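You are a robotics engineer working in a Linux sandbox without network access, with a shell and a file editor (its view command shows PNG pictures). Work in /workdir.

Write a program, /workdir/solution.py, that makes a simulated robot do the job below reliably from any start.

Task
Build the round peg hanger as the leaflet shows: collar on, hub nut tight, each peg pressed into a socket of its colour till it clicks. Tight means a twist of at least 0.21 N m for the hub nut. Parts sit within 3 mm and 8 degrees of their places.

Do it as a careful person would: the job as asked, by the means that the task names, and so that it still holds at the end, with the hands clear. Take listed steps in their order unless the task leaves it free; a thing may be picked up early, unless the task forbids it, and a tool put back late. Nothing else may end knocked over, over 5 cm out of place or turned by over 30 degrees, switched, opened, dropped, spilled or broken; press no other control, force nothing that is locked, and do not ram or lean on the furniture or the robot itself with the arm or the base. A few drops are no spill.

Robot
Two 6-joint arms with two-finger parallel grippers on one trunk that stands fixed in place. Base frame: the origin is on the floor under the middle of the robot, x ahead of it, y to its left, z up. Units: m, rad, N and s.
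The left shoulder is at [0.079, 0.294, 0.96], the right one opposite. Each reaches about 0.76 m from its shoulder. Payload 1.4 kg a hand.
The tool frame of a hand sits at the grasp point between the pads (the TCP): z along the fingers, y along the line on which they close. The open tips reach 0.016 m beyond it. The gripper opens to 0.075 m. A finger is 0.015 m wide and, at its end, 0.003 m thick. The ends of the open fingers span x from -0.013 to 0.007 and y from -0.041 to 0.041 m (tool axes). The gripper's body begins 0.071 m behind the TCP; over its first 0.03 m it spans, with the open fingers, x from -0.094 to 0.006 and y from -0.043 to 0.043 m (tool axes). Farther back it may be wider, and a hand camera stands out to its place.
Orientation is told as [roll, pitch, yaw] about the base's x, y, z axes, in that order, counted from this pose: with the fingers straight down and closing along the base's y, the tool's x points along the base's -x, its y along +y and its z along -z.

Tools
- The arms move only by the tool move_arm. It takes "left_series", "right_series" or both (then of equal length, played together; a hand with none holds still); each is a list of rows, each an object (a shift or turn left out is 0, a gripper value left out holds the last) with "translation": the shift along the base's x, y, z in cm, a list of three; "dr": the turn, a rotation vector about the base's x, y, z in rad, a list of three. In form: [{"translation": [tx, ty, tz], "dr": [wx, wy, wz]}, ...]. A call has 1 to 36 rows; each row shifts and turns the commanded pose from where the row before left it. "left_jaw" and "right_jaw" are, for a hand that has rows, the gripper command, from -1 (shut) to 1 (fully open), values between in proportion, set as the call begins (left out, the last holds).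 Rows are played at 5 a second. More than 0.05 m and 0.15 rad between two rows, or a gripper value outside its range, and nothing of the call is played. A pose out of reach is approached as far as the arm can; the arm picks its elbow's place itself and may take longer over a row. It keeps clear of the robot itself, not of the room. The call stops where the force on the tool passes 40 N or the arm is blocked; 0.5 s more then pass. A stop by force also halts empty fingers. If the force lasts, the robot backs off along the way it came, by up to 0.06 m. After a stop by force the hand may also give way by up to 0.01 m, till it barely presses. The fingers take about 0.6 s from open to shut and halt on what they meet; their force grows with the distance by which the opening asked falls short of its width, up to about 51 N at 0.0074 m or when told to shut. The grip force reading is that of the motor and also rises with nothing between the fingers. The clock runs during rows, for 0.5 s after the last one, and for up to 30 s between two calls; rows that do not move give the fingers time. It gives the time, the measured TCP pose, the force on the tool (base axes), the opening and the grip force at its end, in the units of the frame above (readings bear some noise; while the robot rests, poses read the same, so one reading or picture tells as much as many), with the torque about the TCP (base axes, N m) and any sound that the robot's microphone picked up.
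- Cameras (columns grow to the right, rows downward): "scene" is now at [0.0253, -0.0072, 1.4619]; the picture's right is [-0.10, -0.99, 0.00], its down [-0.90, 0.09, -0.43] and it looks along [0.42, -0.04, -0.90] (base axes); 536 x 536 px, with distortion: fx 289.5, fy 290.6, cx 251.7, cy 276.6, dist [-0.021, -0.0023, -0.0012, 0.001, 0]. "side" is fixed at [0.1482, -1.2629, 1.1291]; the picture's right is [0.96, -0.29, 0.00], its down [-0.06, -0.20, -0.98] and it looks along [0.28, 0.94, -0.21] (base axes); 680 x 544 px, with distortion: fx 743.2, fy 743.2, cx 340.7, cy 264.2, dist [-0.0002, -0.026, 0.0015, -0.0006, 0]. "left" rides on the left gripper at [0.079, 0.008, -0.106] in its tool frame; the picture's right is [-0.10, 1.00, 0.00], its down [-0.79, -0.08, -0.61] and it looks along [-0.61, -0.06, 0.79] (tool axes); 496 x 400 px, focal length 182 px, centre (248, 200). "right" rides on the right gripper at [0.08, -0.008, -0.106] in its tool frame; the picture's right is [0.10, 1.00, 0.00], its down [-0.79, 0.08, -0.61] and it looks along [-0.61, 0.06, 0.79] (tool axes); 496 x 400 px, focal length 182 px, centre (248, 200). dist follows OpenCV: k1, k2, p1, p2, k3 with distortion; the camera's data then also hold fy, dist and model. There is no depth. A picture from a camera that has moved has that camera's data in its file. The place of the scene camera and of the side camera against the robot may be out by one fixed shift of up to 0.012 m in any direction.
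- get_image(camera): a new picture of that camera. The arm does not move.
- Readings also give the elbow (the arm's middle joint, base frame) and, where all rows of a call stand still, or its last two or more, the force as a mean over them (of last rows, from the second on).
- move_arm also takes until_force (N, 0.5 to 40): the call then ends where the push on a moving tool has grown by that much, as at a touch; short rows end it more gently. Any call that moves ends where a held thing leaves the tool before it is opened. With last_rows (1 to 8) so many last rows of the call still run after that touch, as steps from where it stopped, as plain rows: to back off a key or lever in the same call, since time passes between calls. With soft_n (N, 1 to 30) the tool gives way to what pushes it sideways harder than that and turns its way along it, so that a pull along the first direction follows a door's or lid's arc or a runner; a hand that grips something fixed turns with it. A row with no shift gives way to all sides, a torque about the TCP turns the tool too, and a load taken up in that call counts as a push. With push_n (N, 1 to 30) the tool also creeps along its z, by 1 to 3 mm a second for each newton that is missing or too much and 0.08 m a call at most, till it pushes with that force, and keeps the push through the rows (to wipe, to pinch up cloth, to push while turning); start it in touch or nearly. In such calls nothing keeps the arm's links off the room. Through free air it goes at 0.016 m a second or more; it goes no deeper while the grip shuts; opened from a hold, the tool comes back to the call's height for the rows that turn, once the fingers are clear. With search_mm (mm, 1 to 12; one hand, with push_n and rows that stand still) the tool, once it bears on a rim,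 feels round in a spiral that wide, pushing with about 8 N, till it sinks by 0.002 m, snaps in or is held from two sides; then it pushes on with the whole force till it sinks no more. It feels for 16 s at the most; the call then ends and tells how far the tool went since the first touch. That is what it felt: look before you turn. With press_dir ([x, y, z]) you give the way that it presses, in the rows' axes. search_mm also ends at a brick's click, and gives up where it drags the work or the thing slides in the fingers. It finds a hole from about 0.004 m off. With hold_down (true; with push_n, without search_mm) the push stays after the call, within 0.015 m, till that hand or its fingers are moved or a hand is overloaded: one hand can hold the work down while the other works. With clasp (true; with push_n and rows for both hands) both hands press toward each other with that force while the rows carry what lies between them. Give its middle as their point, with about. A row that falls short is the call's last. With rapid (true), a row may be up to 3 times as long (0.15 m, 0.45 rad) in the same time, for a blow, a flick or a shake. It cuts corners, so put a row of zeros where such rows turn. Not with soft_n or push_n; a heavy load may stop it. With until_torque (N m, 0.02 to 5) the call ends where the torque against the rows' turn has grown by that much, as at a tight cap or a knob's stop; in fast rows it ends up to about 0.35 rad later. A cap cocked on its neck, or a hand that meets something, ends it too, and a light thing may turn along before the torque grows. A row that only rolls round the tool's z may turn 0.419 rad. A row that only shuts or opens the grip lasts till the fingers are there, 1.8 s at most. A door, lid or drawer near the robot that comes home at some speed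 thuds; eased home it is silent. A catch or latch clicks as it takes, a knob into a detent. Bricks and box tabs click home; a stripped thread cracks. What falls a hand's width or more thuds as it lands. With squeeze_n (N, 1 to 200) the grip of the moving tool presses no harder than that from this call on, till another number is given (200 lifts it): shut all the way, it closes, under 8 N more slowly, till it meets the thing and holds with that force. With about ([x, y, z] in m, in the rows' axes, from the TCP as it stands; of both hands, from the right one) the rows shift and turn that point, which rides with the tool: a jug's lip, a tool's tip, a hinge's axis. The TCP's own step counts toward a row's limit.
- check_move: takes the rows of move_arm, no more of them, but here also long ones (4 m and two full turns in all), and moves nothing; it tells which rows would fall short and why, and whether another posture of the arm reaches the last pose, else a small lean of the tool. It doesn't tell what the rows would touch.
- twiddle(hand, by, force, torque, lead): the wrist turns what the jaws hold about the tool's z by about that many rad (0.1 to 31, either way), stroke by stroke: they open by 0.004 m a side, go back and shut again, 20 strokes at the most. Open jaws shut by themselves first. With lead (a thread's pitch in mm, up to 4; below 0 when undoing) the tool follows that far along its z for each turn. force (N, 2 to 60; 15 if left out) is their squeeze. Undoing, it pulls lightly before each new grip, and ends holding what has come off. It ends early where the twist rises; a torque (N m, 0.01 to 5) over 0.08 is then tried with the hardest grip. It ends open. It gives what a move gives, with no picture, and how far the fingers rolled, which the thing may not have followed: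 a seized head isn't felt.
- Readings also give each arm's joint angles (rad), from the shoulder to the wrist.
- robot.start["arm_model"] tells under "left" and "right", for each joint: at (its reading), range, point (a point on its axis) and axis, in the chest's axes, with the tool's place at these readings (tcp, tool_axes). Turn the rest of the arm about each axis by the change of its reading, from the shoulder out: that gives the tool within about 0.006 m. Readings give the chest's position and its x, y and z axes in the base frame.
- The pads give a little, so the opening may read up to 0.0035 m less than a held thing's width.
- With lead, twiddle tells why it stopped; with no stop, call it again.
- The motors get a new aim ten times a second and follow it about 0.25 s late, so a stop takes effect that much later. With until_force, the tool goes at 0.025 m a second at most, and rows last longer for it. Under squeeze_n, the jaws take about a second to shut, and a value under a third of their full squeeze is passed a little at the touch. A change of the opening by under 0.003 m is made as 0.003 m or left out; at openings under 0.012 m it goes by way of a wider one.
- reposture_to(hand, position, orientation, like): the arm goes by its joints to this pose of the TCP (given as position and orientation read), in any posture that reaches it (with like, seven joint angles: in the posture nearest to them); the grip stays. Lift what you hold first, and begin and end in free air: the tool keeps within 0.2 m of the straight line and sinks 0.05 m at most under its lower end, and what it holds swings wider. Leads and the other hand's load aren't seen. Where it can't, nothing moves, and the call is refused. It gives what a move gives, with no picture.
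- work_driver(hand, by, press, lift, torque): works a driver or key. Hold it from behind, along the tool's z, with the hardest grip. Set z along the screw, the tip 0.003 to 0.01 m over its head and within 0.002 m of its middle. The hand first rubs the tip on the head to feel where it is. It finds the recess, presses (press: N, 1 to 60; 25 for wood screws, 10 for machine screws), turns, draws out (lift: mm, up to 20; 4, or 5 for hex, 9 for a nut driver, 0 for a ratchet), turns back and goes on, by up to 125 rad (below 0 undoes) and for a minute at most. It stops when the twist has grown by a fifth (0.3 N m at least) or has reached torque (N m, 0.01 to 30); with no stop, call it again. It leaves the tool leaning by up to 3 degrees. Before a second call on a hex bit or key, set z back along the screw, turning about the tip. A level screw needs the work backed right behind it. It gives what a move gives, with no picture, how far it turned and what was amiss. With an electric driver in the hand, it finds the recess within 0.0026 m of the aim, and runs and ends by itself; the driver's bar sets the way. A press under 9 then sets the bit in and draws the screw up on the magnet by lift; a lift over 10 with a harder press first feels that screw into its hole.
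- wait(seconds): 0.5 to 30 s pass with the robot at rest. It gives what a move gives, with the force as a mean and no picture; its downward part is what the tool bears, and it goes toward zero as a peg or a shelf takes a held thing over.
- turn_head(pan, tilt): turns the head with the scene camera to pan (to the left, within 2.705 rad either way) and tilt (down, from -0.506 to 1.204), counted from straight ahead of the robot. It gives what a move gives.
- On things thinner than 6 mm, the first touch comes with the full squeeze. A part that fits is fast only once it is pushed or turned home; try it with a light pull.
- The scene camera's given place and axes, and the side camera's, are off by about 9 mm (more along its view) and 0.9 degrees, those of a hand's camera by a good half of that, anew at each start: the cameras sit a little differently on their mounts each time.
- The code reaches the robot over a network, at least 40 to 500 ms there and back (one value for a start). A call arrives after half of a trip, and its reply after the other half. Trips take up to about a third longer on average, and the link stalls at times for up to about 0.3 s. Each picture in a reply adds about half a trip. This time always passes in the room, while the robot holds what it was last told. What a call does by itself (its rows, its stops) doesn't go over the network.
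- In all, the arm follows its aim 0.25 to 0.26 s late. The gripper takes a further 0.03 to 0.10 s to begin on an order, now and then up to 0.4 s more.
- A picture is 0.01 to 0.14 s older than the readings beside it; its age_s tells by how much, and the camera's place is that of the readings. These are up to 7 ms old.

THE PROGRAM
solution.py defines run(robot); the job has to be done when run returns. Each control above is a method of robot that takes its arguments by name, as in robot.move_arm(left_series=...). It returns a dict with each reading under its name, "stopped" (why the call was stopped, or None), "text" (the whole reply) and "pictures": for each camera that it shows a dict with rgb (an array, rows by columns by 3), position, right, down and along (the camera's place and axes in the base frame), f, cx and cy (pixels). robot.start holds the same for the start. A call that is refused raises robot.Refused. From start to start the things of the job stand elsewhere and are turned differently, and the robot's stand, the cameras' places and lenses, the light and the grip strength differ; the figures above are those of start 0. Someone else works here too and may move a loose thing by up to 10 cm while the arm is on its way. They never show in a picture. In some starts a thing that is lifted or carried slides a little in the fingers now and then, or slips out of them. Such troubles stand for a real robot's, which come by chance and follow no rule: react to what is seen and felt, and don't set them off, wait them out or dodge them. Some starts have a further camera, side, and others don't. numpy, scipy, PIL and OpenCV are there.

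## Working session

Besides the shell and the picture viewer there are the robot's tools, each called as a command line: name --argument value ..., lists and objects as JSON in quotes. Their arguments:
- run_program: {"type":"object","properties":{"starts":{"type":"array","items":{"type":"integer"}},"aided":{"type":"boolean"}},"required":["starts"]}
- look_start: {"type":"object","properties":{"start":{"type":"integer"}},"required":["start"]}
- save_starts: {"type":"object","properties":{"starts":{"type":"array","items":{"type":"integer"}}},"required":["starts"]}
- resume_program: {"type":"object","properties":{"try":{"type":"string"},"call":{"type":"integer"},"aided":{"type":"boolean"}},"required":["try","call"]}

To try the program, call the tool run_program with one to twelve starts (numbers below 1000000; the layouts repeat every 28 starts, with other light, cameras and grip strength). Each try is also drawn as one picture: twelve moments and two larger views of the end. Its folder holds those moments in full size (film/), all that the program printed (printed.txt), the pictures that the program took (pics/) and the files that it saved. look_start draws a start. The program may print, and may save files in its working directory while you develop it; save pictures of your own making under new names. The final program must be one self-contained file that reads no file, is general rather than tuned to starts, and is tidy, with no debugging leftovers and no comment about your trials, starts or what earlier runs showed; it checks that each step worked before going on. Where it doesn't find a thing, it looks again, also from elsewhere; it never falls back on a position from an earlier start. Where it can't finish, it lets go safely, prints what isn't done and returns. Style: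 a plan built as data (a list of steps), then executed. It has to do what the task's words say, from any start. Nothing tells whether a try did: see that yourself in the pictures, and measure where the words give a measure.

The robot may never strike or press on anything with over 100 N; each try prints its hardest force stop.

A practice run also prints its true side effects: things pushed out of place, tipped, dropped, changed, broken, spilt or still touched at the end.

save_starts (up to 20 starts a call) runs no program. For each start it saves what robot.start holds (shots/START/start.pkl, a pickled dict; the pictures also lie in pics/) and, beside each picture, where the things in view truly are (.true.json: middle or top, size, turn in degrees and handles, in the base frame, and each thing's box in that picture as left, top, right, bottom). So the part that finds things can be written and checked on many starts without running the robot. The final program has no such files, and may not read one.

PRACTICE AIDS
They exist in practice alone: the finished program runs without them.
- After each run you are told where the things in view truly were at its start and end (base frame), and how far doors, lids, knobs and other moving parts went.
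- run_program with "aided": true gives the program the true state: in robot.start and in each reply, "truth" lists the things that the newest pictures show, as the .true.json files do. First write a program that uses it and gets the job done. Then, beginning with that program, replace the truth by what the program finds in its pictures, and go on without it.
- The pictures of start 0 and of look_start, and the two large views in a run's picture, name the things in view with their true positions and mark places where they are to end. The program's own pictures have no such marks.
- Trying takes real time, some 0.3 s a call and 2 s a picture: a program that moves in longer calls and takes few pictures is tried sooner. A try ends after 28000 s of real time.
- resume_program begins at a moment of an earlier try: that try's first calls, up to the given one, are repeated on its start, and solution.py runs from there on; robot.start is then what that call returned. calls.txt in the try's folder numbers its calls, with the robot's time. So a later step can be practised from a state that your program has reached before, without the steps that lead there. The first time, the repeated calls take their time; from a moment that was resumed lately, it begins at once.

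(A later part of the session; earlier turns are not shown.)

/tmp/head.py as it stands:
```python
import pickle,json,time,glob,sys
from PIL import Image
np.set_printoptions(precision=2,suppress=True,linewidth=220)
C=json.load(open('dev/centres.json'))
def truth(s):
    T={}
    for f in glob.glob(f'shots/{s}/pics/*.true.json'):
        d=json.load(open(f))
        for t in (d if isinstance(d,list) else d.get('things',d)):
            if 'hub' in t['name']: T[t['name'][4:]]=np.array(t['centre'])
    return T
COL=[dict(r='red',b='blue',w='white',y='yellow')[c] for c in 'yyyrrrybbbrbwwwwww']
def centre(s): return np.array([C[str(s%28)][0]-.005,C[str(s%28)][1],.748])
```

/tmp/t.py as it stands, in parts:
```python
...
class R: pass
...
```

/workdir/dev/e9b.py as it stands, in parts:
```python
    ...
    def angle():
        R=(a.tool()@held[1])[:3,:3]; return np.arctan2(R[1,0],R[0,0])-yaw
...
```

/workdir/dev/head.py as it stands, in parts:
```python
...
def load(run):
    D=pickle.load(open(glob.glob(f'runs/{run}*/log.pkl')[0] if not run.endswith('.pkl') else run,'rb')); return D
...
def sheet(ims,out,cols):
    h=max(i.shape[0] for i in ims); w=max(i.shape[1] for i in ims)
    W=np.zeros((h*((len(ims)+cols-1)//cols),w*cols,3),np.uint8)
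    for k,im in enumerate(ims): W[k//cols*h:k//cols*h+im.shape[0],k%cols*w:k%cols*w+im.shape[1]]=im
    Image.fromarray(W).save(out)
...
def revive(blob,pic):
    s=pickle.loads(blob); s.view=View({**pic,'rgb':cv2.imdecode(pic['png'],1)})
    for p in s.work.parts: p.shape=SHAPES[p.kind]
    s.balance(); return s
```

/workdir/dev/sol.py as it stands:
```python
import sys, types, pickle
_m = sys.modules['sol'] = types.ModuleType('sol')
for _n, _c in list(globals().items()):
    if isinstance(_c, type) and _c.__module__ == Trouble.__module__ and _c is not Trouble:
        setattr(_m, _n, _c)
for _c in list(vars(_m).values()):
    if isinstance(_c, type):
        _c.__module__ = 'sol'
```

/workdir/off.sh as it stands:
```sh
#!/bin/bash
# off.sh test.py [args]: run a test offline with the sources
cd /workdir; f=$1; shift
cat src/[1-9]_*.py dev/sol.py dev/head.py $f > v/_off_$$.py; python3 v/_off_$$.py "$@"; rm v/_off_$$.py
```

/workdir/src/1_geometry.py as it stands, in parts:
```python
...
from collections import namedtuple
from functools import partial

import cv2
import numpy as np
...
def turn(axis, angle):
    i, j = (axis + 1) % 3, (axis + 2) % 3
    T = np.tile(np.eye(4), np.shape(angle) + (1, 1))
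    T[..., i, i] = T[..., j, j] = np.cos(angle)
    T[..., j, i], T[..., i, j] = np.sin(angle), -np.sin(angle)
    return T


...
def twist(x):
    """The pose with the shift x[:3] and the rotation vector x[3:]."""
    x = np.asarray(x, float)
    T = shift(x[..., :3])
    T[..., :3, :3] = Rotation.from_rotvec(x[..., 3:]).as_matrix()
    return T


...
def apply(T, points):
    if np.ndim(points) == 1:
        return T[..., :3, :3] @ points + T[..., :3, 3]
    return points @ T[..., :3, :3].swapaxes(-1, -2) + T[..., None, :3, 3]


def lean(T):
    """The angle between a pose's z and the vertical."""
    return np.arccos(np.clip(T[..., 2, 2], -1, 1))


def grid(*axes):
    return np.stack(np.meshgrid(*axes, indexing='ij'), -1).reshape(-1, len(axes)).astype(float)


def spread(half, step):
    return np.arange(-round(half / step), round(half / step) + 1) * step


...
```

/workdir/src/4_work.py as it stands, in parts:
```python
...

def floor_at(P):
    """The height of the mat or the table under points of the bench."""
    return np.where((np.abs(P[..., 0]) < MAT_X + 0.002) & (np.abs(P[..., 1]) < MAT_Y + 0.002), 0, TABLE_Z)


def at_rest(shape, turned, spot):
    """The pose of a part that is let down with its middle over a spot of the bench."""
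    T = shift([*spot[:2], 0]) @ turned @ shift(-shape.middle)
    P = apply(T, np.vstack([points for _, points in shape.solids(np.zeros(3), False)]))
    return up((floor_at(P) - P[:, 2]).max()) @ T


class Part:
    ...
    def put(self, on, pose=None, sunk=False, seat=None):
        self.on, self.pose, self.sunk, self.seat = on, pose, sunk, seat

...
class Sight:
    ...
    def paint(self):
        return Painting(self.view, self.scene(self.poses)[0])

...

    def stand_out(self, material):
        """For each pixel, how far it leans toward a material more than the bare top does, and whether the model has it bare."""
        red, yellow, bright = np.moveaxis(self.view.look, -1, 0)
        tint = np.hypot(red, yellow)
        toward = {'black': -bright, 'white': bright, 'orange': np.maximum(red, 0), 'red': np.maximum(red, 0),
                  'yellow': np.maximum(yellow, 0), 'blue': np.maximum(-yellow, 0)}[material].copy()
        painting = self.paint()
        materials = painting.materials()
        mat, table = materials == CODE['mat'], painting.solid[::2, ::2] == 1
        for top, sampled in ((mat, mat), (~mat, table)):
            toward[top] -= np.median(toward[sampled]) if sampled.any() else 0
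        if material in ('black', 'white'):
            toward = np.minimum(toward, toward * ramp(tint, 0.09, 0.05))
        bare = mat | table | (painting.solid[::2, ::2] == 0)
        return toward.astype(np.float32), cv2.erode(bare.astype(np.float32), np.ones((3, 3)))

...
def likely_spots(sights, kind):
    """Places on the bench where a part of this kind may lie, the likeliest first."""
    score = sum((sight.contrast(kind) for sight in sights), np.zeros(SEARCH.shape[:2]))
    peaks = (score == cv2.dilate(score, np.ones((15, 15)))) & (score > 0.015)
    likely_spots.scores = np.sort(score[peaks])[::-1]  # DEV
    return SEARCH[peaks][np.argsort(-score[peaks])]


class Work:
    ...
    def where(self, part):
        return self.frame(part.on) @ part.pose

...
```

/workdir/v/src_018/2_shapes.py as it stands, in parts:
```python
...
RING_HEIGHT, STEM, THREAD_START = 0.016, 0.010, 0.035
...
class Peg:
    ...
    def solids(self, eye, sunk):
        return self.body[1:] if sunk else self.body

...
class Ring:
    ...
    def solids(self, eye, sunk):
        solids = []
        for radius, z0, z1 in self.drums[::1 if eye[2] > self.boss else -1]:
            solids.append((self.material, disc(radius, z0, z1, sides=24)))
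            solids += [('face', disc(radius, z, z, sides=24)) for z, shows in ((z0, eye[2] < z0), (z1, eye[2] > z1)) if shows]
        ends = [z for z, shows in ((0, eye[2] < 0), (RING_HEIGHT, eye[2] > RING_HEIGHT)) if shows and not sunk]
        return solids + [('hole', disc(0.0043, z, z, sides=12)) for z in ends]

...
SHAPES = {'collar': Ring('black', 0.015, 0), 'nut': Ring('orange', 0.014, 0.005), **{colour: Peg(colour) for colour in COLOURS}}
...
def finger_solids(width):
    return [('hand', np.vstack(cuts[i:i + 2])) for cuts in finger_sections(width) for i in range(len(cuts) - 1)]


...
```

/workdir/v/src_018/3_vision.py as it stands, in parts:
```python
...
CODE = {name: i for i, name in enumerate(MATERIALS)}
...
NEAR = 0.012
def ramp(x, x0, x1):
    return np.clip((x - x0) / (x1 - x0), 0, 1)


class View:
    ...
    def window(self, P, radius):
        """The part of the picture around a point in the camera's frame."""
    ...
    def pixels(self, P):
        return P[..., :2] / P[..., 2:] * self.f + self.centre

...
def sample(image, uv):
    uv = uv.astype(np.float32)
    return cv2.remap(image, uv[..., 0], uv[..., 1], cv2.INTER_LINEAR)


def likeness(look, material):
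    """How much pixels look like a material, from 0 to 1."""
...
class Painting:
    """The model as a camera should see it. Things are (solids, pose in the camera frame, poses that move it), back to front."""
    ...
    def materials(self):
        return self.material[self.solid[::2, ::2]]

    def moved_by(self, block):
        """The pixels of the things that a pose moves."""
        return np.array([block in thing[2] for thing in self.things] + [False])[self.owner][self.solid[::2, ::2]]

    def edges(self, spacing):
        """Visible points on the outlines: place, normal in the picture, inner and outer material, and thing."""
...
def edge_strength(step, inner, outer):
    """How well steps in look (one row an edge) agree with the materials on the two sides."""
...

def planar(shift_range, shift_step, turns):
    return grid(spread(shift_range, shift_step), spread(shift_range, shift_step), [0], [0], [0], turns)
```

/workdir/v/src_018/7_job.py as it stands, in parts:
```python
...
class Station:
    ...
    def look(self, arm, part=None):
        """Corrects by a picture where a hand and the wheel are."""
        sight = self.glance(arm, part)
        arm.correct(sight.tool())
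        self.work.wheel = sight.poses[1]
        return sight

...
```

View /workdir/v/a.png

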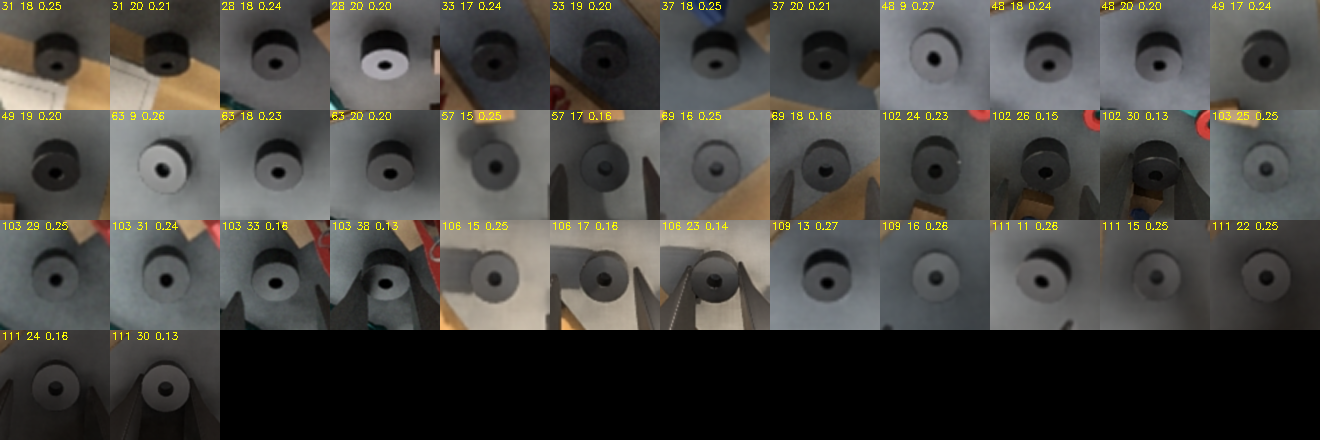

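```bash
cd /workdir
cat v/ds.py v/ds2.py | head -60
cat > v/r1.py <<'E'
DS=pickle.load(open('v/ds.pkl','rb'))
FINE=grid(spread(0.19,0.001),spread(0.52,0.001),[RING_HEIGHT]).reshape(len(spread(0.19,0.001)),-1,3)
def roundness(s,R=15):
    view=s.view
    painting=s.paint(); materials=painting.materials()
    bare=(materials==CODE['mat'])|(materials==CODE['wood'])|(painting.solid[::2,::2]==0)
    bare=cv2.erode(bare.astype(np.float32),np.ones((3,3)))
    P=apply(s.poses[0],FINE.reshape(-1,3)).reshape(FINE.shape)
    uv=np.where(P[...,2:]>NEAR,view.pixels(P),-9)
    B=cv2.GaussianBlur(np.sqrt(view.rgb.mean(2)),(0,0),0.5)
    g=np.hypot(cv2.Sobel(B,-1,1,0),cv2.Sobel(B,-1,0,1))
    eps=2.5*np.median(g[bare>0])
    w=sample(g**2/(g**2+eps**2)*bare,uv)
    I=sample(B,uv)
    z=cv2.Sobel(I,-1,1,0)+1j*cv2.Sobel(I,-1,0,1); z/=np.abs(z)+1e-9
    k=np.add.outer(1j*np.arange(-18,19),np.arange(-18,19))
    def conv(order,r):
        K=np.exp(-0.5*((np.abs(k)-r)/0.6)**2); K=K/K.sum()*np.exp(1j*order*np.angle(k))
        f=(w*z**order).astype(np.complex64)
        return cv2.filter2D(np.ascontiguousarray(f.real),-1,K.real)+cv2.filter2D(np.ascontiguousarray(f.imag),-1,K.imag)
    return conv(2,R),conv(1,4.3)
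for d in DS:
    start,call,kind,c,tilt,dist,blob,pic=d
    if kind!='collar': continue
    s=revive(blob,pic); t0=time.time()
    a,b=roundness(s); sc=np.sqrt(np.maximum(a,0)*np.maximum(b,0))
    near=norm(FINE[...,:2]-c[:2],axis=2)
    i=np.unravel_index(np.argmax(np.where(near<.009,sc,0)),sc.shape); j=np.unravel_index(np.argmax(np.where(near>.02,sc,0)),sc.shape)
    print(start,call,'%.2f true %.2f (%.2f %.2f) off'%(dist,sc[i],a[i],b[i]),((FINE[i]-c)[:2]*1000).round(0),' false %.2f (%.2f %.2f)'%(sc[j],a[j],b[j]),(FINE[j][:2]*1000).round(0),'%.1fs'%(time.time()-t0))
E
./off.sh v/r1.py
```

```text
DS=[]
for d in sorted(glob.glob('runs/01[5689]_start*')):
    r=int(d.split('start')[1])
    try: D=load(d+'/log.pkl')
    except Exception as e: print(d,e); continue
    last={n:s for c,n,s in D['sights'] if n is not None and n<=130}; T=D.get('truth',{}); st=truth(r%28); known={}
    for k in range(131):
        for t in T.get(k,[]):
            if 'hub' in t['name']: known[t['name'][4:]]=(np.array(t['centre']),t['tilt'])
        if k not in last or k not in D['pictures']: continue
        s=pickle.loads(last[k])
        if s.arm is None or not s.support(0,1)>.5: continue
        for kind in ('collar','nut'):
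            c,tilt=known.get(kind,(st[kind],-1))
            part=[p for p in s.work.parts if p.kind==kind][0]
            if c[2]>.7635 or part.on not in (None,'bench') or (r==70 and kind=='collar' and k>14): continue
            P=apply(s.poses[0],c-centre(r)); u,v=P[:2]/P[2]*182+[248,200]
            if P[2]>.02 and norm(P)<.27 and 130<u<366 and 60<v<260: DS.append((r,k,kind,c-centre(r),tilt,norm(P),last[k],D['pictures'][k]))
    del D
print(len(DS),sum(d[2]=='collar' for d in DS)); pickle.dump(DS,open('v/ds.pkl','wb'))
DS=pickle.load(open('v/ds.pkl','rb')); ims=[]
for r,k,kind,c,tilt,dist,blob,pic in DS:
    if kind!='collar': continue
    s=revive(blob,pic); w=s.view.window(apply(s.poses[0],c),.035)
    im=cv2.resize(np.clip(w.rgb,0,255).astype(np.uint8),(110,110),interpolation=cv2.INTER_CUBIC); cv2.putText(im,'%d %d %.2f'%(r,k,dist),(1,9),0,.33,(255,255,0)); ims.append(im)
sheet(ims,'v/a.png',12)
31 18 0.25 true 0.83 (0.74 0.92) off [-0. -1.]  false 0.34 (0.25 0.47) [189.  24.] 0.1s
31 20 0.21 true 0.83 (0.74 0.93) off [-0.  0.]  false 0.34 (0.30 0.40) [122. 166.] 0.1s
28 18 0.24 true 0.81 (0.67 0.98) off [0. 0.]  false 0.40 (0.23 0.71) [-100.  178.] 0.1s
28 20 0.20 true 0.90 (0.83 0.98) off [0. 0.]  false 0.40 (0.27 0.59) [-108.  172.] 0.1s
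33 17 0.24 true 0.82 (0.71 0.94) off [-0. -1.]  false 0.34 (0.15 0.77) [-126.  203.] 0.1s
33 19 0.20 true 0.72 (0.56 0.93) off [-0. -1.]  false 0.29 (0.19 0.44) [173. 100.] 0.1s
37 18 0.25 true 0.84 (0.71 0.99) off [0. 0.]  false 0.50 (0.38 0.64) [ -80. -167.] 0.1s
37 20 0.21 true 0.82 (0.72 0.93) off [ 0. -1.]  false 0.35 (0.25 0.49) [180.  62.] 0.1s
48 9 0.27 true 0.76 (0.61 0.96) off [-0. -1.]  false 0.39 (0.29 0.51) [  71. -181.] 0.1s
48 18 0.24 true 0.83 (0.71 0.96) off [1. 1.]  false 0.40 (0.32 0.49) [190. 486.] 0.1s
48 20 0.20 true 0.71 (0.54 0.92) off [1. 2.]  false 0.32 (0.18 0.56) [-128.  180.] 0.1s
49 17 0.24 true 0.86 (0.77 0.96) off [ 0. -1.]  false 0.37 (0.23 0.60) [-90. 210.] 0.1s
49 19 0.20 true 0.87 (0.80 0.93) off [ 0. -1.]  false 0.35 (0.30 0.41) [ 81. 210.] 0.1s
63 9 0.26 true 0.76 (0.60 0.97) off [-0. -1.]  false 0.42 (0.42 0.42) [ -81. -180.] 0.1s
63 18 0.23 true 0.84 (0.71 0.99) off [1. 2.]  false 0.43 (0.26 0.71) [-125.  184.] 0.1s
63 20 0.20 true 0.81 (0.68 0.95) off [1. 2.]  false 0.40 (0.24 0.67) [-125.  184.] 0.1s
57 15 0.25 true 0.00 (0.09 0.00) off [-8.  4.]  false 0.25 (0.28 0.22) [-107.  319.] 0.1s
57 17 0.16 true 0.00 (0.03 0.00) off [-8.  4.]  false 0.23 (0.27 0.20) [-186.  183.] 0.1s
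69 16 0.25 true 0.00 (0.07 0.00) off [-4. -8.]  false 0.25 (0.17 0.39) [-185.  148.] 0.1s
69 18 0.16 true 0.00 (0.06 0.00) off [4. 8.]  false 0.26 (0.27 0.25) [-78. 213.] 0.1s
102 24 0.23 true 0.01 (0.03 0.00) off [8. 4.]  false 0.52 (0.40 0.67) [151. 493.] 0.1s
102 26 0.15 true 0.00 (0.01 0.00) off [8. 4.]  false 0.32 (0.24 0.42) [ 84. 191.] 0.1s
102 30 0.13 true 0.00 (0.10 0.00) off [-2.  8.]  false 0.31 (0.28 0.36) [ 84. 208.] 0.1s
103 25 0.25 true 0.00 (0.05 0.00) off [-8. -4.]  false 0.25 (0.28 0.22) [-190.  169.] 0.1s
103 29 0.25 true 0.71 (0.54 0.93) off [-0. -1.]  false 0.52 (0.48 0.57) [ -69. -142.] 0.1s
103 31 0.24 true 0.00 (0.05 0.00) off [-4. -8.]  false 0.82 (0.73 0.91) [ -63. -172.] 0.1s
103 33 0.16 true 0.00 (0.03 0.00) off [-4. -8.]  false 0.29 (0.15 0.57) [ 52. 242.] 0.1s
103 38 0.13 true 0.00 (0.04 0.00) off [-8. -4.]  false 0.32 (0.15 0.69) [ -84. -148.] 0.1s
106 15 0.25 true 0.00 (0.05 0.00) off [-8.  2.]  false 0.37 (0.22 0.63) [  73. -179.] 0.1s
106 17 0.16 true 0.00 (0.13 0.00) off [-4.  8.]  false 0.21 (0.19 0.22) [  1. 214.] 0.1s
106 23 0.14 true 0.00 (0.06 0.00) off [ 4. -8.]  false 0.22 (0.25 0.18) [-78. 213.] 0.1s
109 13 0.27 true 0.90 (0.82 0.99) off [-0.  0.]  false 0.35 (0.19 0.63) [-128.  180.] 0.1s
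109 16 0.26 true 0.00 (0.02 0.00) off [-0. -9.]  false 0.27 (0.14 0.53) [ 80. 408.] 0.1s
111 11 0.26 true 0.77 (0.61 0.99) off [-0.  0.]  false 0.53 (0.36 0.76) [-123. -319.] 0.1s
111 15 0.25 true 0.00 (0.25 0.00) off [-8.  2.]  false 0.34 (0.29 0.41) [182. 196.] 0.1s
111 22 0.25 true 0.00 (0.07 0.00) off [-4. -8.]  false 0.32 (0.18 0.57) [ 80. 405.] 0.1s
111 24 0.16 true 0.00 (0.04 0.00) off [-8. -4.]  false 0.29 (0.25 0.34) [-79. 334.] 0.1s
111 30 0.13 true 0.00 (0.07 0.00) off [-0. -9.]  false 0.27 (0.16 0.47) [ 52. 276.] 0.1s
```

```bash
cd /workdir && sed -i 's/    s=revive(blob,pic); t0=time.time()/    s=revive(blob,pic); t0=time.time()\n    if s.work.parts[0].on is None: continue\n    s.work.parts[0].put(None)/' v/r1.py && ./off.sh v/r1.py
```

```text
57 15 0.25 true 0.85 (0.75 0.96) off [ 0. -1.]  false 0.25 (0.28 0.22) [-107.  319.] 0.1s
57 17 0.16 true 0.75 (0.69 0.82) off [0. 0.]  false 0.23 (0.27 0.20) [-186.  183.] 0.1s
69 16 0.25 true 0.81 (0.69 0.94) off [0. 0.]  false 0.25 (0.17 0.39) [-185.  148.] 0.1s
69 18 0.16 true 0.84 (0.78 0.90) off [0. 0.]  false 0.26 (0.27 0.25) [-78. 213.] 0.1s
102 24 0.23 true 0.81 (0.68 0.96) off [-0.  0.]  false 0.52 (0.40 0.67) [151. 493.] 0.1s
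102 26 0.15 true 0.74 (0.60 0.90) off [-0. -1.]  false 0.32 (0.24 0.42) [ 84. 191.] 0.1s
102 30 0.13 true 0.53 (0.35 0.81) off [-0. -1.]  false 0.31 (0.28 0.35) [ 84. 208.] 0.1s
103 25 0.25 true 0.69 (0.50 0.94) off [-0. -1.]  false 0.25 (0.28 0.22) [-190.  169.] 0.1s
103 31 0.24 true 0.72 (0.54 0.95) off [-0. -1.]  false 0.82 (0.73 0.91) [ -63. -172.] 0.1s
103 33 0.16 true 0.79 (0.64 0.98) off [-0.  0.]  false 0.29 (0.15 0.57) [ 52. 242.] 0.1s
103 38 0.13 true 0.63 (0.43 0.94) off [-1.  0.]  false 0.32 (0.15 0.68) [ -84. -148.] 0.1s
106 15 0.25 true 0.87 (0.79 0.96) off [1. 0.]  false 0.37 (0.22 0.63) [  73. -179.] 0.1s
106 17 0.16 true 0.84 (0.75 0.94) off [-0.  0.]  false 0.21 (0.19 0.22) [  1. 214.] 0.1s
106 23 0.14 true 0.59 (0.38 0.91) off [-0.  0.]  false 0.21 (0.25 0.18) [-78. 213.] 0.1s
109 16 0.26 true 0.70 (0.51 0.98) off [-0.  0.]  false 0.27 (0.14 0.53) [ 80. 408.] 0.1s
111 15 0.25 true 0.79 (0.67 0.92) off [-1.  0.]  false 0.34 (0.29 0.41) [182. 196.] 0.1s
111 22 0.25 true 0.79 (0.64 0.98) off [-0.  0.]  false 0.31 (0.17 0.57) [ 80. 405.] 0.1s
111 24 0.16 true 0.81 (0.69 0.94) off [-0.  0.]  false 0.29 (0.25 0.33) [-79. 334.] 0.1s
111 30 0.13 true 0.67 (0.49 0.92) off [-0.  0.]  false 0.27 (0.16 0.47) [ 52. 276.] 0.1s
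```

```bash
cd /workdir && cat > v/r2.py <<'E'
DS=pickle.load(open('v/ds.pkl','rb'))
def match_turns(view, things, block, frame, twists):
    P, n, inner, outer, owner = Painting(view, things).edges(2.0)
    own = np.array([block in thing[2] for thing in things])[owner]
    if own.sum() < 8:
        return np.eye(4), 0
    moves, n, inner, outer = twist(twists), n[own], inner[own], outer[own]
    uv = view.pixels(apply(frame @ moves, apply(inv(frame), P[own]))).swapaxes(0, 1)
    across, along = (sample(view.look, uv - d[:, None]) - sample(view.look, uv + d[:, None]) for d in (n, n[:, ::-1] * [1, -1]))
    a, b = (across ** 2).sum(2), (along ** 2).sum(2)
    grain = 6 * np.median((np.diff(view.look[::2], axis=0) ** 2).sum(2))
    clear = (a * (edge_strength(across, inner, outer) > 0) - b) / (a + b + grain)
    weight = np.where(inner == CODE['hole'], 2.5, 1)
    clear = weight @ clear / (weight.sum() + 4)
    return moves[np.argmax(clear)], clear.max()
def make_out(self, shape, guesses, reach):
    bench = self.poses[0]
    view = self.view.window(apply(bench @ guesses[0], shape.middle), shape.surround + reach + 0.01)
    fingers = [(finger_solids(self.arm.width), self.arm.mount, [])]
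    def scene(T):
        return [(shape.solids(inv(bench @ T)[:3, 3], False), bench @ T, [0])] + fingers
    def slid(T, twists):
        move, clear = match_turns(view, scene(T), 0, bench, twists)
        return move @ T, clear
    def fitted(T):
        for step in (0.0008,0.0004):
            T,_=slid(T,planar(2*step,step,[0]))
        return T,slid(T,np.zeros((1,6)))[1]
    tries = sorted((slid(T, planar(reach, 0.0012, [0])) for T in guesses), key=lambda tried: -tried[1])
    return max((fitted(T) for T, _ in tries[:8]), key=lambda tried: tried[1])
for d in DS:
    start,call,kind,c,tilt,dist,blob,pic=d
    if kind!=sys.argv[1]: continue
    s=revive(blob,pic); t0=time.time(); [p for p in s.work.parts if p.kind==kind][0].put(None); shape=SHAPES[kind]
    spots=likely_spots([s],kind); rank=[i for i,p in enumerate(spots) if norm((p-c)[:2])<.02]
    T,f=make_out(s,shape,[at_rest(shape,R,c+[.007,-.005,0]) for R in shape.found_in],.02)
    F=[make_out(s,shape,[at_rest(shape,R,p) for R in shape.found_in],.02) for p in spots if norm((p-c)[:2])>.045][:3]
    print(start,call,'%.2f rank'%dist,rank[:1],'true %.2f'%f,((apply(T,shape.middle)-c)*1000).round(1),'tilt %.0f/%.0f'%(np.degrees(lean(T)),tilt),' false',' '.join('%.2f(%.0f)'%(f,np.degrees(lean(T))) for T,f in F),flush=True)
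E
(timeout 550 ./off.sh v/r2.py collar > v/o1.txt 2>&1 &  timeout 550 ./off.sh v/r2.py nut > v/o2.txt 2>&1; wait); cat v/o1.txt v/o2.txt
```

```text
31 18 0.25 rank [0] true 0.81 [ 0.2 -0.2 -0. ] tilt 0/0  false 0.58(49) 0.67(90) 0.41(90)
31 20 0.21 rank [0] true 0.80 [ 0.2  0.2 -0. ] tilt 0/0  false 0.34(49) 0.45(49) 0.53(90)
28 18 0.24 rank [0] true 0.78 [ 0.2  0.6 -0. ] tilt 0/-1  false 0.53(49) 0.45(49) 0.41(90)
28 20 0.20 rank [0] true 0.89 [ 0.2 -0.2 -0. ] tilt 0/-1  false 0.50(49) 0.30(26) 0.46(49)
33 17 0.24 rank [0] true 0.77 [-0.2 -1.  -0. ] tilt 0/-1  false 0.47(90) 0.68(49) 0.40(49)
33 19 0.20 rank [0] true 0.69 [-0.2 -0.6 -0. ] tilt 0/-1  false 0.58(49) 0.37(26)
37 18 0.25 rank [0] true 0.79 [-0.2  0.2 -0. ] tilt 0/-1  false 0.30(90) 0.42(49) 0.34(90)
37 20 0.21 rank [0] true 0.85 [-0.2 -0.2 -0. ] tilt 0/-1  false 0.57(49) 0.29(26) 0.58(90)
48 9 0.27 rank [0] true 0.79 [-0.2 -0.6 -0. ] tilt 0/-1  false 0.48(90) 0.36(90) 0.56(90)
48 18 0.24 rank [0] true 0.87 [ 1.4  1.4 -0. ] tilt 0/-1  false 0.42(26) 0.44(49) 0.30(26)
48 20 0.20 rank [0] true 0.77 [ 1.4  1.8 -0. ] tilt 0/-1  false 0.39(90) 0.52(49) 0.53(49)
49 17 0.24 rank [0] true 0.82 [ 0.2 -1.  -0. ] tilt 0/-1  false 0.45(49) 0.27(90) 0.38(26)
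49 19 0.20 rank [0] true 0.88 [ 0.2 -1.  -0. ] tilt 0/-1  false 0.47(49) 0.50(49) 0.61(90)
63 9 0.26 rank [0] true 0.76 [ 0.6 -0.6 -0. ] tilt 0/-1  false 0.43(90)
63 18 0.23 rank [0] true 0.81 [ 0.6  2.2 -0. ] tilt 0/-1  false 0.40(90) 0.38(49)
63 20 0.20 rank [0] true 0.83 [ 1.4  1.8 -0. ] tilt 0/-1  false 0.39(90) 0.41(49)
57 15 0.25 rank [0] true 0.87 [ 0.6 -0.6 -0. ] tilt 0/0  false 0.75(90) 0.54(49) 0.57(90)
57 17 0.16 rank [5] true 0.69 [-0.2  0.2 -0. ] tilt 0/0  false 0.48(26) 0.43(90) 0.49(90)
69 16 0.25 rank [1] true 0.78 [-0.6 -0.2 -0. ] tilt 0/0  false 0.44(49) 0.39(90)
69 18 0.16 rank [0] true 0.82 [ 0.2  0.2 -0. ] tilt 0/0  false 0.47(49) 0.71(49)
102 24 0.23 rank [0] true 0.83 [ 0.2 -0.2 -0. ] tilt 0/0  false 0.43(90) 0.44(90) 0.62(49)
102 26 0.15 rank [0] true 0.80 [-0.2 -0.6 -0. ] tilt 0/0  false 0.46(26) 0.30(90) 0.35(90)
102 30 0.13 rank [0] true 0.76 [-0.2 -0.2 -0. ] tilt 0/0  false 0.56(90)
103 25 0.25 rank [] true 0.60 [ 0.2 -3.4  5.7] tilt 26/0  false 0.31(90)
103 29 0.25 rank [0] true 0.71 [-0.2 -0.2 -0. ] tilt 0/0  false 0.68(0)
103 31 0.24 rank [0] true 0.71 [ 0.2 -0.2 -0. ] tilt 0/0  false 0.60(49) 0.67(0) 0.40(90)
103 33 0.16 rank [0] true 0.78 [-0.2 -0.2 -0. ] tilt 0/0  false 0.50(49) 0.50(90) 0.47(26)
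103 38 0.13 rank [0] true 0.81 [-0.6  0.2 -0. ] tilt 0/0  false 0.34(90) 0.48(49)
106 15 0.25 rank [2] true 0.81 [ 0.6 -0.2 -0. ] tilt 0/0  false 0.32(26) 0.51(90) 0.32(90)
106 17 0.16 rank [0] true 0.83 [ 0.2  0.2 -0. ] tilt 0/0  false 0.38(26) 0.67(90) 0.35(49)
106 23 0.14 rank [0] true 0.79 [-0.2 -0.6 -0. ] tilt 0/0  false 0.53(49) 0.43(90) 0.34(49)
109 13 0.27 rank [0] true 0.87 [-0.2 -0.2 -0. ] tilt 0/0  false 
109 16 0.26 rank [] true 0.75 [-0.2  0.2 -0. ] tilt 0/0  false 
111 11 0.26 rank [0] true 0.81 [-0.2 -0.2 -0. ] tilt 0/0  false 0.54(90) 0.00(0) 0.43(26)
111 15 0.25 rank [0] true 0.70 [-0.2 -2.2  5.7] tilt 26/0  false 0.64(26)
111 22 0.25 rank [] true 0.69 [-0.2  0.6 -0. ] tilt 0/0  false 0.46(26)
111 24 0.16 rank [] true 0.82 [-0.2  0.2 -0. ] tilt 0/0  false 0.43(49) 0.34(90)
111 30 0.13 rank [] true 0.89 [ 0.6  0.2 -0. ] tilt 0/0  false 0.32(90) 0.39(49)
31 23 0.24 rank [0] true 0.79 [-0.2 -0.2  0.5] tilt 49/48  false 0.25(149) 0.25(149)
31 25 0.19 rank [0] true 0.78 [-0.2 -0.6  0.5] tilt 49/48  false 0.26(90)
28 23 0.24 rank [0] true 0.79 [-0.2 -0.2 -0. ] tilt 0/-1  false 0.28(180)
28 25 0.20 rank [0] true 0.76 [-1.  -0.2 -0. ] tilt 0/-1  false 
33 21 0.25 rank [0] true 0.87 [-0.2 -0.6  0. ] tilt 0/-1  false 
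33 23 0.21 rank [0] true 0.89 [-0.6 -0.2  0. ] tilt 0/-1  false 
37 23 0.23 rank [0] true 0.71 [ 3.4  3.8 -0. ] tilt 90/-1  false 
37 25 0.20 rank [0] true 0.78 [ 3.8  4.6 -0. ] tilt 90/-1  false 
48 23 0.24 rank [0] true 0.71 [0.2 1.8 0.1] tilt 26/-1  false 
48 25 0.20 rank [0] true 0.78 [-0.2  2.6  0.1] tilt 26/-1  false 
49 15 0.26 rank [0] true 0.68 [ 2.6  0.2 10. ] tilt 90/-1  false 
63 23 0.25 rank [0] true 0.60 [-1.  -0.2 -0. ] tilt 90/-1  false 
63 25 0.21 rank [0] true 0.65 [-0.6 -0.6 -0. ] tilt 90/-1  false 
70 25 0.21 rank [0] true 0.45 [0.6 2.6 0.5] tilt 49/-1  false 
57 68 0.25 rank [0] true 0.89 [ 0.2  1.  -0. ] tilt 180/0  false 
57 70 0.16 rank [0] true 0.89 [ 0.2 -0.2 -0. ] tilt 0/0  false 0.40(149)
69 46 0.25 rank [0] true 0.88 [ 0.6  0.2 -0. ] tilt 0/0  false 
69 48 0.16 rank [0] true 0.85 [-0.2 -0.6 -0. ] tilt 0/0  false 
101 7 0.27 rank [0] true 0.87 [ 1.4 -0.6 -0. ] tilt 0/0  false 
102 16 0.23 rank [0] true 0.87 [-0.6 -0.2 -0. ] tilt 0/0  false 0.42(149)
102 18 0.14 rank [0] true 0.83 [ 0.2 -0.6 -0. ] tilt 0/0  false 0.25(149)
102 92 0.27 rank [0] true 0.84 [ 0.2 -0.6 -0. ] tilt 0/0  false 
102 94 0.24 rank [0] true 0.87 [2.6 1.  3.1] tilt 26/0  false 
102 96 0.15 rank [0] true 0.84 [ 0.2  0.6 -0. ] tilt 0/0  false 
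102 101 0.13 rank [0] true 0.84 [-0.2  1.  -0. ] tilt 0/0  false 
103 16 0.24 rank [0] true 0.91 [ 0.2  0.6 -0. ] tilt 0/0  false 
103 18 0.15 rank [] true 0.88 [ 1.   0.2 -0. ] tilt 0/0  false 
103 22 0.24 rank [0] true 0.90 [-0.2 -0.2 -0. ] tilt 0/0  false 
103 116 0.24 rank [0] true 0.87 [ 0.2 -0.2 -0. ] tilt 180/0  false 
103 118 0.17 rank [0] true 0.89 [-0.2  0.2 -0. ] tilt 0/0  false 
103 124 0.24 rank [0] true 0.89 [-1.   0.2 -0. ] tilt 0/0  false 
103 126 0.15 rank [0] true 0.84 [1.8 0.6 3.1] tilt 26/0  false 
103 130 0.13 rank [0] true 0.80 [-0.6 -0.2 -0. ] tilt 0/0  false 
106 7 0.25 rank [0] true 0.87 [3.4 1.  3.1] tilt 26/0  false 
106 86 0.27 rank [0] true 0.86 [ 0.2 -1.4 -0. ] tilt 0/0  false 
106 88 0.25 rank [0] true 0.84 [ 0.6 -0.6 -0. ] tilt 0/0  false 
106 90 0.16 rank [0] true 0.81 [ 1. -1. -0.] tilt 0/0  false 
106 94 0.14 rank [0] true 0.75 [-0.2  0.2 -0. ] tilt 0/1  false 
109 7 0.25 rank [0] true 0.89 [1.  0.2 4.2] tilt 26/28  false 
111 7 0.25 rank [0] true 0.87 [ 1.4 -0.2 -0. ] tilt 0/0  false 0.24(26)
111 91 0.27 rank [0] true 0.85 [ 1.  -0.2 -0. ] tilt 0/0  false 
111 93 0.25 rank [0] true 0.86 [-2.6  0.2  3.1] tilt 26/0  false 
111 95 0.17 rank [0] true 0.75 [ 1.  -0.2  4.5] tilt 49/0  false 0.41(90)
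111 101 0.25 rank [0] true 0.84 [-0.2 -0.6 -0. ] tilt 180/0  false 
111 103 0.16 rank [0] true 0.84 [-1.  -0.6 -0. ] tilt 0/0  false 
111 109 0.14 rank [0] true 0.83 [ 1.8 -2.2  3.1] tilt 26/0  false 
```

```bash
cd /workdir && python3 - <<'E'
import re
p='src/3_vision.py'; s=open(p).read()
s=s.replace('''def planar(''','''def match_shape(view, things, frame, twists):
    """The move, within a frame, that best lays the first thing's outline along the picture's edges, however faint; and how well."""
    P, n, inner, outer, _ = Painting(view, things).edges(2.0)
    if len(P) < 8:
        return np.eye(4), 0
    moves = twist(twists)
    uv = view.pixels(apply(frame @ moves, apply(inv(frame), P))).swapaxes(0, 1)
    across, along = (sample(view.look, uv - d[:, None]) - sample(view.look, uv + d[:, None]) for d in (n, n[:, ::-1] * [1, -1]))
    a, b = (across ** 2).sum(2), (along ** 2).sum(2)
    grain = 6 * np.median((np.diff(view.look[::2], axis=0) ** 2).sum(2)) + 1e-7
    weight = np.where(inner == CODE['hole'], 2.5, 1)
    fit = weight @ ((a * (edge_strength(across, inner, outer) > 0) - b) / (a + b + grain)) / (weight.sum() + 4)
    return moves[np.argmax(fit)], fit.max()


def match_tint(view, things, material):
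    """How well the picture's colour, where the first thing shows, bears out its material (0 to 1)."""
    painting = Painting(view, things)
    shown = painting.moved_by(0) & (painting.materials() != CODE['hole'])
    body, around = view.look[shown & (painting.materials() == CODE[material])], view.look[painting.solid[::2, ::2] == 0]
    if shown.sum() < 10:
        return 0
    if material != 'black':
        return ramp(likeness(view.look[shown], material).mean(), 0.05, 0.3)
    grey = ramp(np.hypot(*view.look[shown].T[:2]), 0.12, 0.07).mean()
    dark = ramp(np.median(around[:, 2]) - body[:, 2], 0.02, 0.1).mean() if len(body) > shown.sum() / 5 else 1
    return ramp(grey, 0.5, 0.9) * ramp(dark, 0.2, 0.7)


def planar(''')
open(p,'w').write(s)
p='src/4_work.py'; s=open(p).read()
a=s.index('    def make_out('); b=s.index('    def stand_out(')
s=s[:a]+'''    def make_out(self, shape, turns, spot, reach):
        """The pose of rest near a spot of the bench at which a loose part fits the picture best, and how well (0 to 1).

        Given several turns to start from, it also seeks the turn.
        """
        bench = self.poses[0]
        view = self.view.window(apply(bench, spot), shape.surround + reach + 0.015)
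        fingers = [(finger_solids(self.arm.width), self.arm.mount, [])]

        def things(T):
            return [(shape.solids(inv(bench @ T)[:3, 3], False), bench @ T, [0])] + fingers

        def slid(R, at, reach, step):
            move, fit = match_shape(view, things(at_rest(shape, R, at)), bench, planar(reach, step, [0]))
            return Guess(fit + UPRIGHT_FAVOUR * (R[2, 2] > 0.9999), R, apply(move, at))

        def refined(guess):
            for angle in (0.13, 0.06, 0.06) if len(turns) > 1 and abs(guess.turn[2, 2]) < 0.9999 else ():
                near = twist(np.vstack([np.eye(6)[3:], -np.eye(6)[3:], np.zeros(6)]) * angle) @ guess.turn
                guess = max((slid(R, guess.spot, 0.003, 0.0006) for R in near), key=fit_of)
            guess = slid(guess.turn, slid(guess.turn, guess.spot, 0.006, 0.0008).spot, 0.001, 0.00025)
            return guess._replace(fit=guess.fit * match_tint(view, things(at_rest(shape, guess.turn, guess.spot)), shape.material))
        best = max(map(refined, sorted((slid(R, spot, reach, 0.0012) for R in turns), key=fit_of)[-5:]), key=fit_of)
        return at_rest(shape, best.turn, best.spot), best.fit

'''+s[b:]
s=s.replace('''def floor_at(''','''UPRIGHT_FAVOUR = 0.07
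Guess = namedtuple('Guess', 'fit turn spot')
fit_of = attrgetter('fit')


def floor_at(''').replace("3)\n\n\nUPRIGHT","3)\nUPRIGHT")
open(p,'w').write(s)
p='src/1_geometry.py'; s=open(p).read()
s=s.replace("from functools import partial\n","from functools import partial\nfrom operator import attrgetter\n")
open(p,'w').write(s)
E
cat > v/r3.py <<'E'
DS=pickle.load(open('v/ds.pkl','rb'))
for d in DS:
    start,call,kind,c,tilt,dist,blob,pic=d
    if kind!=sys.argv[1]: continue
    s=revive(blob,pic); t0=time.time(); [p for p in s.work.parts if p.kind==kind][0].put(None); shape=SHAPES[kind]
    spots=likely_spots([s],kind)
    T,f=s.make_out(shape,shape.found_in,c+[.007,-.005,0],.02); dt=time.time()-t0
    F=[s.make_out(shape,shape.found_in,p,.02) for p in [p for p in spots if norm((p-c)[:2])>.045][:3]]
    e=inv(s.poses[0])[:3,3]-c; err=(apply(T,shape.middle)-c)*1000
    print(start,call,'%.2f ob %2.0f'%(dist,np.degrees(np.arccos(e[2]/norm(e)))),'true %.2f'%f,err.round(0) if norm(err)>1.5 else '','tilt %.0f/%.0f'%(np.degrees(lean(T)),tilt),' false',' '.join('%.2f(%.0f)'%(f,np.degrees(lean(T))) for T,f in F if f>.3),flush=True)
print(dt)
E
(timeout 550 ./off.sh v/r3.py collar > v/o1.txt 2>&1 &  timeout 550 ./off.sh v/r3.py nut > v/o2.txt 2>&1; wait); paste v/o1.txt v/o2.txt | expand -t 70
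```

```text
31 18 0.25 ob 47 true 0.82  tilt 0/0  false 0.34(0)                   31 23 0.24 ob 37 true 0.79  tilt 49/48  false 
31 20 0.21 ob 57 true 0.69  tilt 0/0  false                           31 25 0.19 ob 46 true 0.75  tilt 45/48  false 
28 18 0.24 ob 39 true 0.85  tilt 0/-1  false                          28 23 0.24 ob 58 true 0.81  tilt 0/-1  false 
28 20 0.20 ob 51 true 0.96  tilt 0/-1  false                          28 25 0.20 ob 68 true 0.80  tilt 0/-1  false 
33 17 0.24 ob 38 true 0.84  tilt 0/-1  false 0.32(31)                 33 21 0.25 ob 35 true 0.93  tilt 0/-1  false 
33 19 0.20 ob 36 true 0.78  tilt 0/-1  false                          33 23 0.21 ob 28 true 0.97  tilt 0/-1  false 
37 18 0.25 ob 48 true 0.88  tilt 0/-1  false                          37 23 0.23 ob 37 true 0.74 [2. 3. 0.] tilt 87/-1  false 
37 20 0.21 ob 48 true 0.92  tilt 0/-1  false                          37 25 0.20 ob 38 true 0.80 [4. 5. 0.] tilt 93/-1  false 
48 9 0.27 ob 19 true 0.85  tilt 0/-1  false 0.53(90)                  48 23 0.24 ob 38 true 0.57 [-2.  2.  2.] tilt 30/-1  false 
48 18 0.24 ob 37 true 0.95 [ 1.  1. -0.] tilt 0/-1  false             48 25 0.20 ob 36 true 0.53 [-2.  0.  5.] tilt 155/-1  false 
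48 20 0.20 ob 38 true 0.84 [ 1.  2. -0.] tilt 0/-1  false 0.30(50)    49 15 0.26 ob  8 true 0.68 [3. 0. 5.] tilt 93/-1  false 
49 17 0.24 ob 27 true 0.89  tilt 0/-1  false 0.39(36)                 63 23 0.25 ob 48 true 0.66  tilt 89/-1  false 
49 19 0.20 ob 36 true 0.95  tilt 0/-1  false 0.38(0)                  63 25 0.21 ob 47 true 0.68  tilt 87/-1  false 
63 9 0.26 ob 22 true 0.83  tilt 0/-1  false                           70 25 0.21 ob 31 true 0.53 [-1.  2.  3.] tilt 46/-1  false 
63 18 0.23 ob 36 true 0.89 [ 1.  2. -0.] tilt 0/-1  false 0.37(90)    57 68 0.25 ob 16 true 0.96  tilt 0/0  false 
63 20 0.20 ob 36 true 0.89 [ 1.  2. -0.] tilt 0/-1  false             57 70 0.16 ob 28 true 0.97  tilt 0/0  false 
57 15 0.25 ob  8 true 0.94  tilt 0/0  false                           69 46 0.25 ob 18 true 0.96  tilt 0/0  false 
57 17 0.16 ob 12 true 0.78  tilt 0/0  false                           69 48 0.16 ob 29 true 0.93  tilt 0/0  false 
69 16 0.25 ob 14 true 0.84  tilt 0/0  false 0.31(60)                  101 7 0.27 ob 22 true 0.28  tilt 0/0  false 
69 18 0.16 ob 23 true 0.87  tilt 0/0  false                           102 16 0.23 ob 23 true 0.95  tilt 0/0  false 
102 24 0.23 ob 23 true 0.91  tilt 0/0  false                          102 18 0.14 ob 49 true 0.93  tilt 0/0  false 
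102 26 0.15 ob 36 true 0.86  tilt 0/0  false 0.40(87)                 102 92 0.27 ob 32 true 0.60  tilt 0/0  false 
102 30 0.13 ob 45 true 0.83  tilt 0/0  false 0.53(90)                 102 94 0.24 ob 15 true 0.94  tilt 0/0  false 
103 25 0.25 ob 10 true 0.70 [ 2. -2.  5.] tilt 20/0  false            102 96 0.15 ob 26 true 0.91  tilt 0/0  false 
103 29 0.25 ob 22 true 0.78  tilt 0/0  false                          102 101 0.13 ob 28 true 0.92  tilt 0/0  false 
103 31 0.24 ob 23 true 0.77  tilt 0/0  false 0.82(101)                103 16 0.24 ob 27 true 0.97  tilt 0/0  false 
103 33 0.16 ob 37 true 0.86  tilt 0/0  false                          103 18 0.15 ob 45 true 0.96  tilt 0/0  false 
103 38 0.13 ob 41 true 0.89  tilt 0/0  false                          103 22 0.24 ob 20 true 0.90  tilt 0/0  false 
106 15 0.25 ob 11 true 0.88  tilt 0/0  false                          103 116 0.24 ob 17 true 0.95  tilt 0/0  false 
106 17 0.16 ob 17 true 0.91  tilt 0/0  false                          103 118 0.17 ob 38 true 0.98  tilt 0/0  false 
106 23 0.14 ob 20 true 0.87  tilt 0/0  false                          103 124 0.24 ob 17 true 0.96  tilt 0/0  false 
109 13 0.27 ob 33 true 0.94  tilt 0/0  false                          103 126 0.15 ob 26 true 0.93  tilt 0/0  false 
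109 16 0.26 ob  8 true 0.82  tilt 0/0  false                          103 130 0.13 ob 33 true 0.86  tilt 0/0  false 
111 11 0.26 ob 31 true 0.88  tilt 0/0  false                          106 7 0.25 ob 12 true 0.78 [ 2.  0. -0.] tilt 0/0  false 
111 15 0.25 ob 11 true 0.79 [-1. -2.  5.] tilt 22/0  false            106 86 0.27 ob 25 true 0.93  tilt 0/0  false 
111 22 0.25 ob 10 true 0.81 [ 1. -2.  5.] tilt 22/0  false            106 88 0.25 ob 21 true 0.91  tilt 0/0  false 
111 24 0.16 ob 15 true 0.88  tilt 0/0  false                          106 90 0.16 ob 34 true 0.89  tilt 0/0  false 
111 30 0.13 ob 15 true 0.96  tilt 0/0  false                          106 94 0.14 ob 39 true 0.83  tilt 0/1  false 
0.5648417472839355                                                    109 7 0.25 ob  6 true 0.93 [-2.  0. -0.] tilt 0/28  false 
                                                                      111 7 0.25 ob 27 true 0.94  tilt 0/0  false 
                                                                      111 91 0.27 ob 25 true 0.92  tilt 0/0  false 
                                                                      111 93 0.25 ob 13 true 0.92  tilt 0/0  false 
                                                                      111 95 0.17 ob 26 true 0.79 [1. 0. 4.] tilt 37/0  false 
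                                                                      111 101 0.25 ob  4 true 0.00 [-1. -3.  3.] tilt 22/0  false 
                                                                      111 103 0.16 ob  6 true 0.12  tilt 0/0  false 
                                                                      111 109 0.14 ob  4 true 0.66 [-3. -1.  2.] tilt 17/0  false 
                                                                      0.8881163597106934
```

```bash
cd /workdir && cat > v/r4.py <<'E'
DS=pickle.load(open('v/ds.pkl','rb')); ims=[]
want=[(48,23),(48,25),(70,25),(49,15),(63,25),(37,25),(101,7),(111,101),(111,103),(111,95),(109,7),(111,109)]
for d in DS:
    start,call,kind,c,tilt,dist,blob,pic=d
    if not ((start,call) in want and kind=='nut' or (start,call,kind)==(103,31,'collar')): continue
    s=revive(blob,pic); part=[p for p in s.work.parts if p.kind==kind][0]; part.put(None); shape=SHAPES[kind]
    if kind=='collar': T,f=max([s.make_out(shape,shape.found_in,p,.02) for p in [p for p in likely_spots([s],kind) if norm((p-c)[:2])>.045][:3]],key=lambda t:t[1])
    else: T,f=s.make_out(shape,shape.found_in,c+[.007,-.005,0],.02)
    w=s.view.window(apply(s.poses[0]@T,shape.middle),.028); k=180/w.w
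    im=cv2.resize(np.clip(w.rgb,0,255).astype(np.uint8),(180,180),interpolation=cv2.INTER_CUBIC); TT=s.poses[0]@T
    P=Painting(w,[(shape.solids(inv(TT)[:3,3],False),TT,[0])]).edges(1.5)[0]
    for u,v in (w.pixels(P)+.5)*k-.5: im[int(round(v)),int(round(u))]=(0,255,255)
    cv2.putText(im,'%d %d %.2f'%(start,call,f),(1,9),0,.33,(255,255,0)); ims.append(im)
sheet(ims,'v/a.png',7)
E
./off.sh v/r4.py
```

```text
(no output)
```

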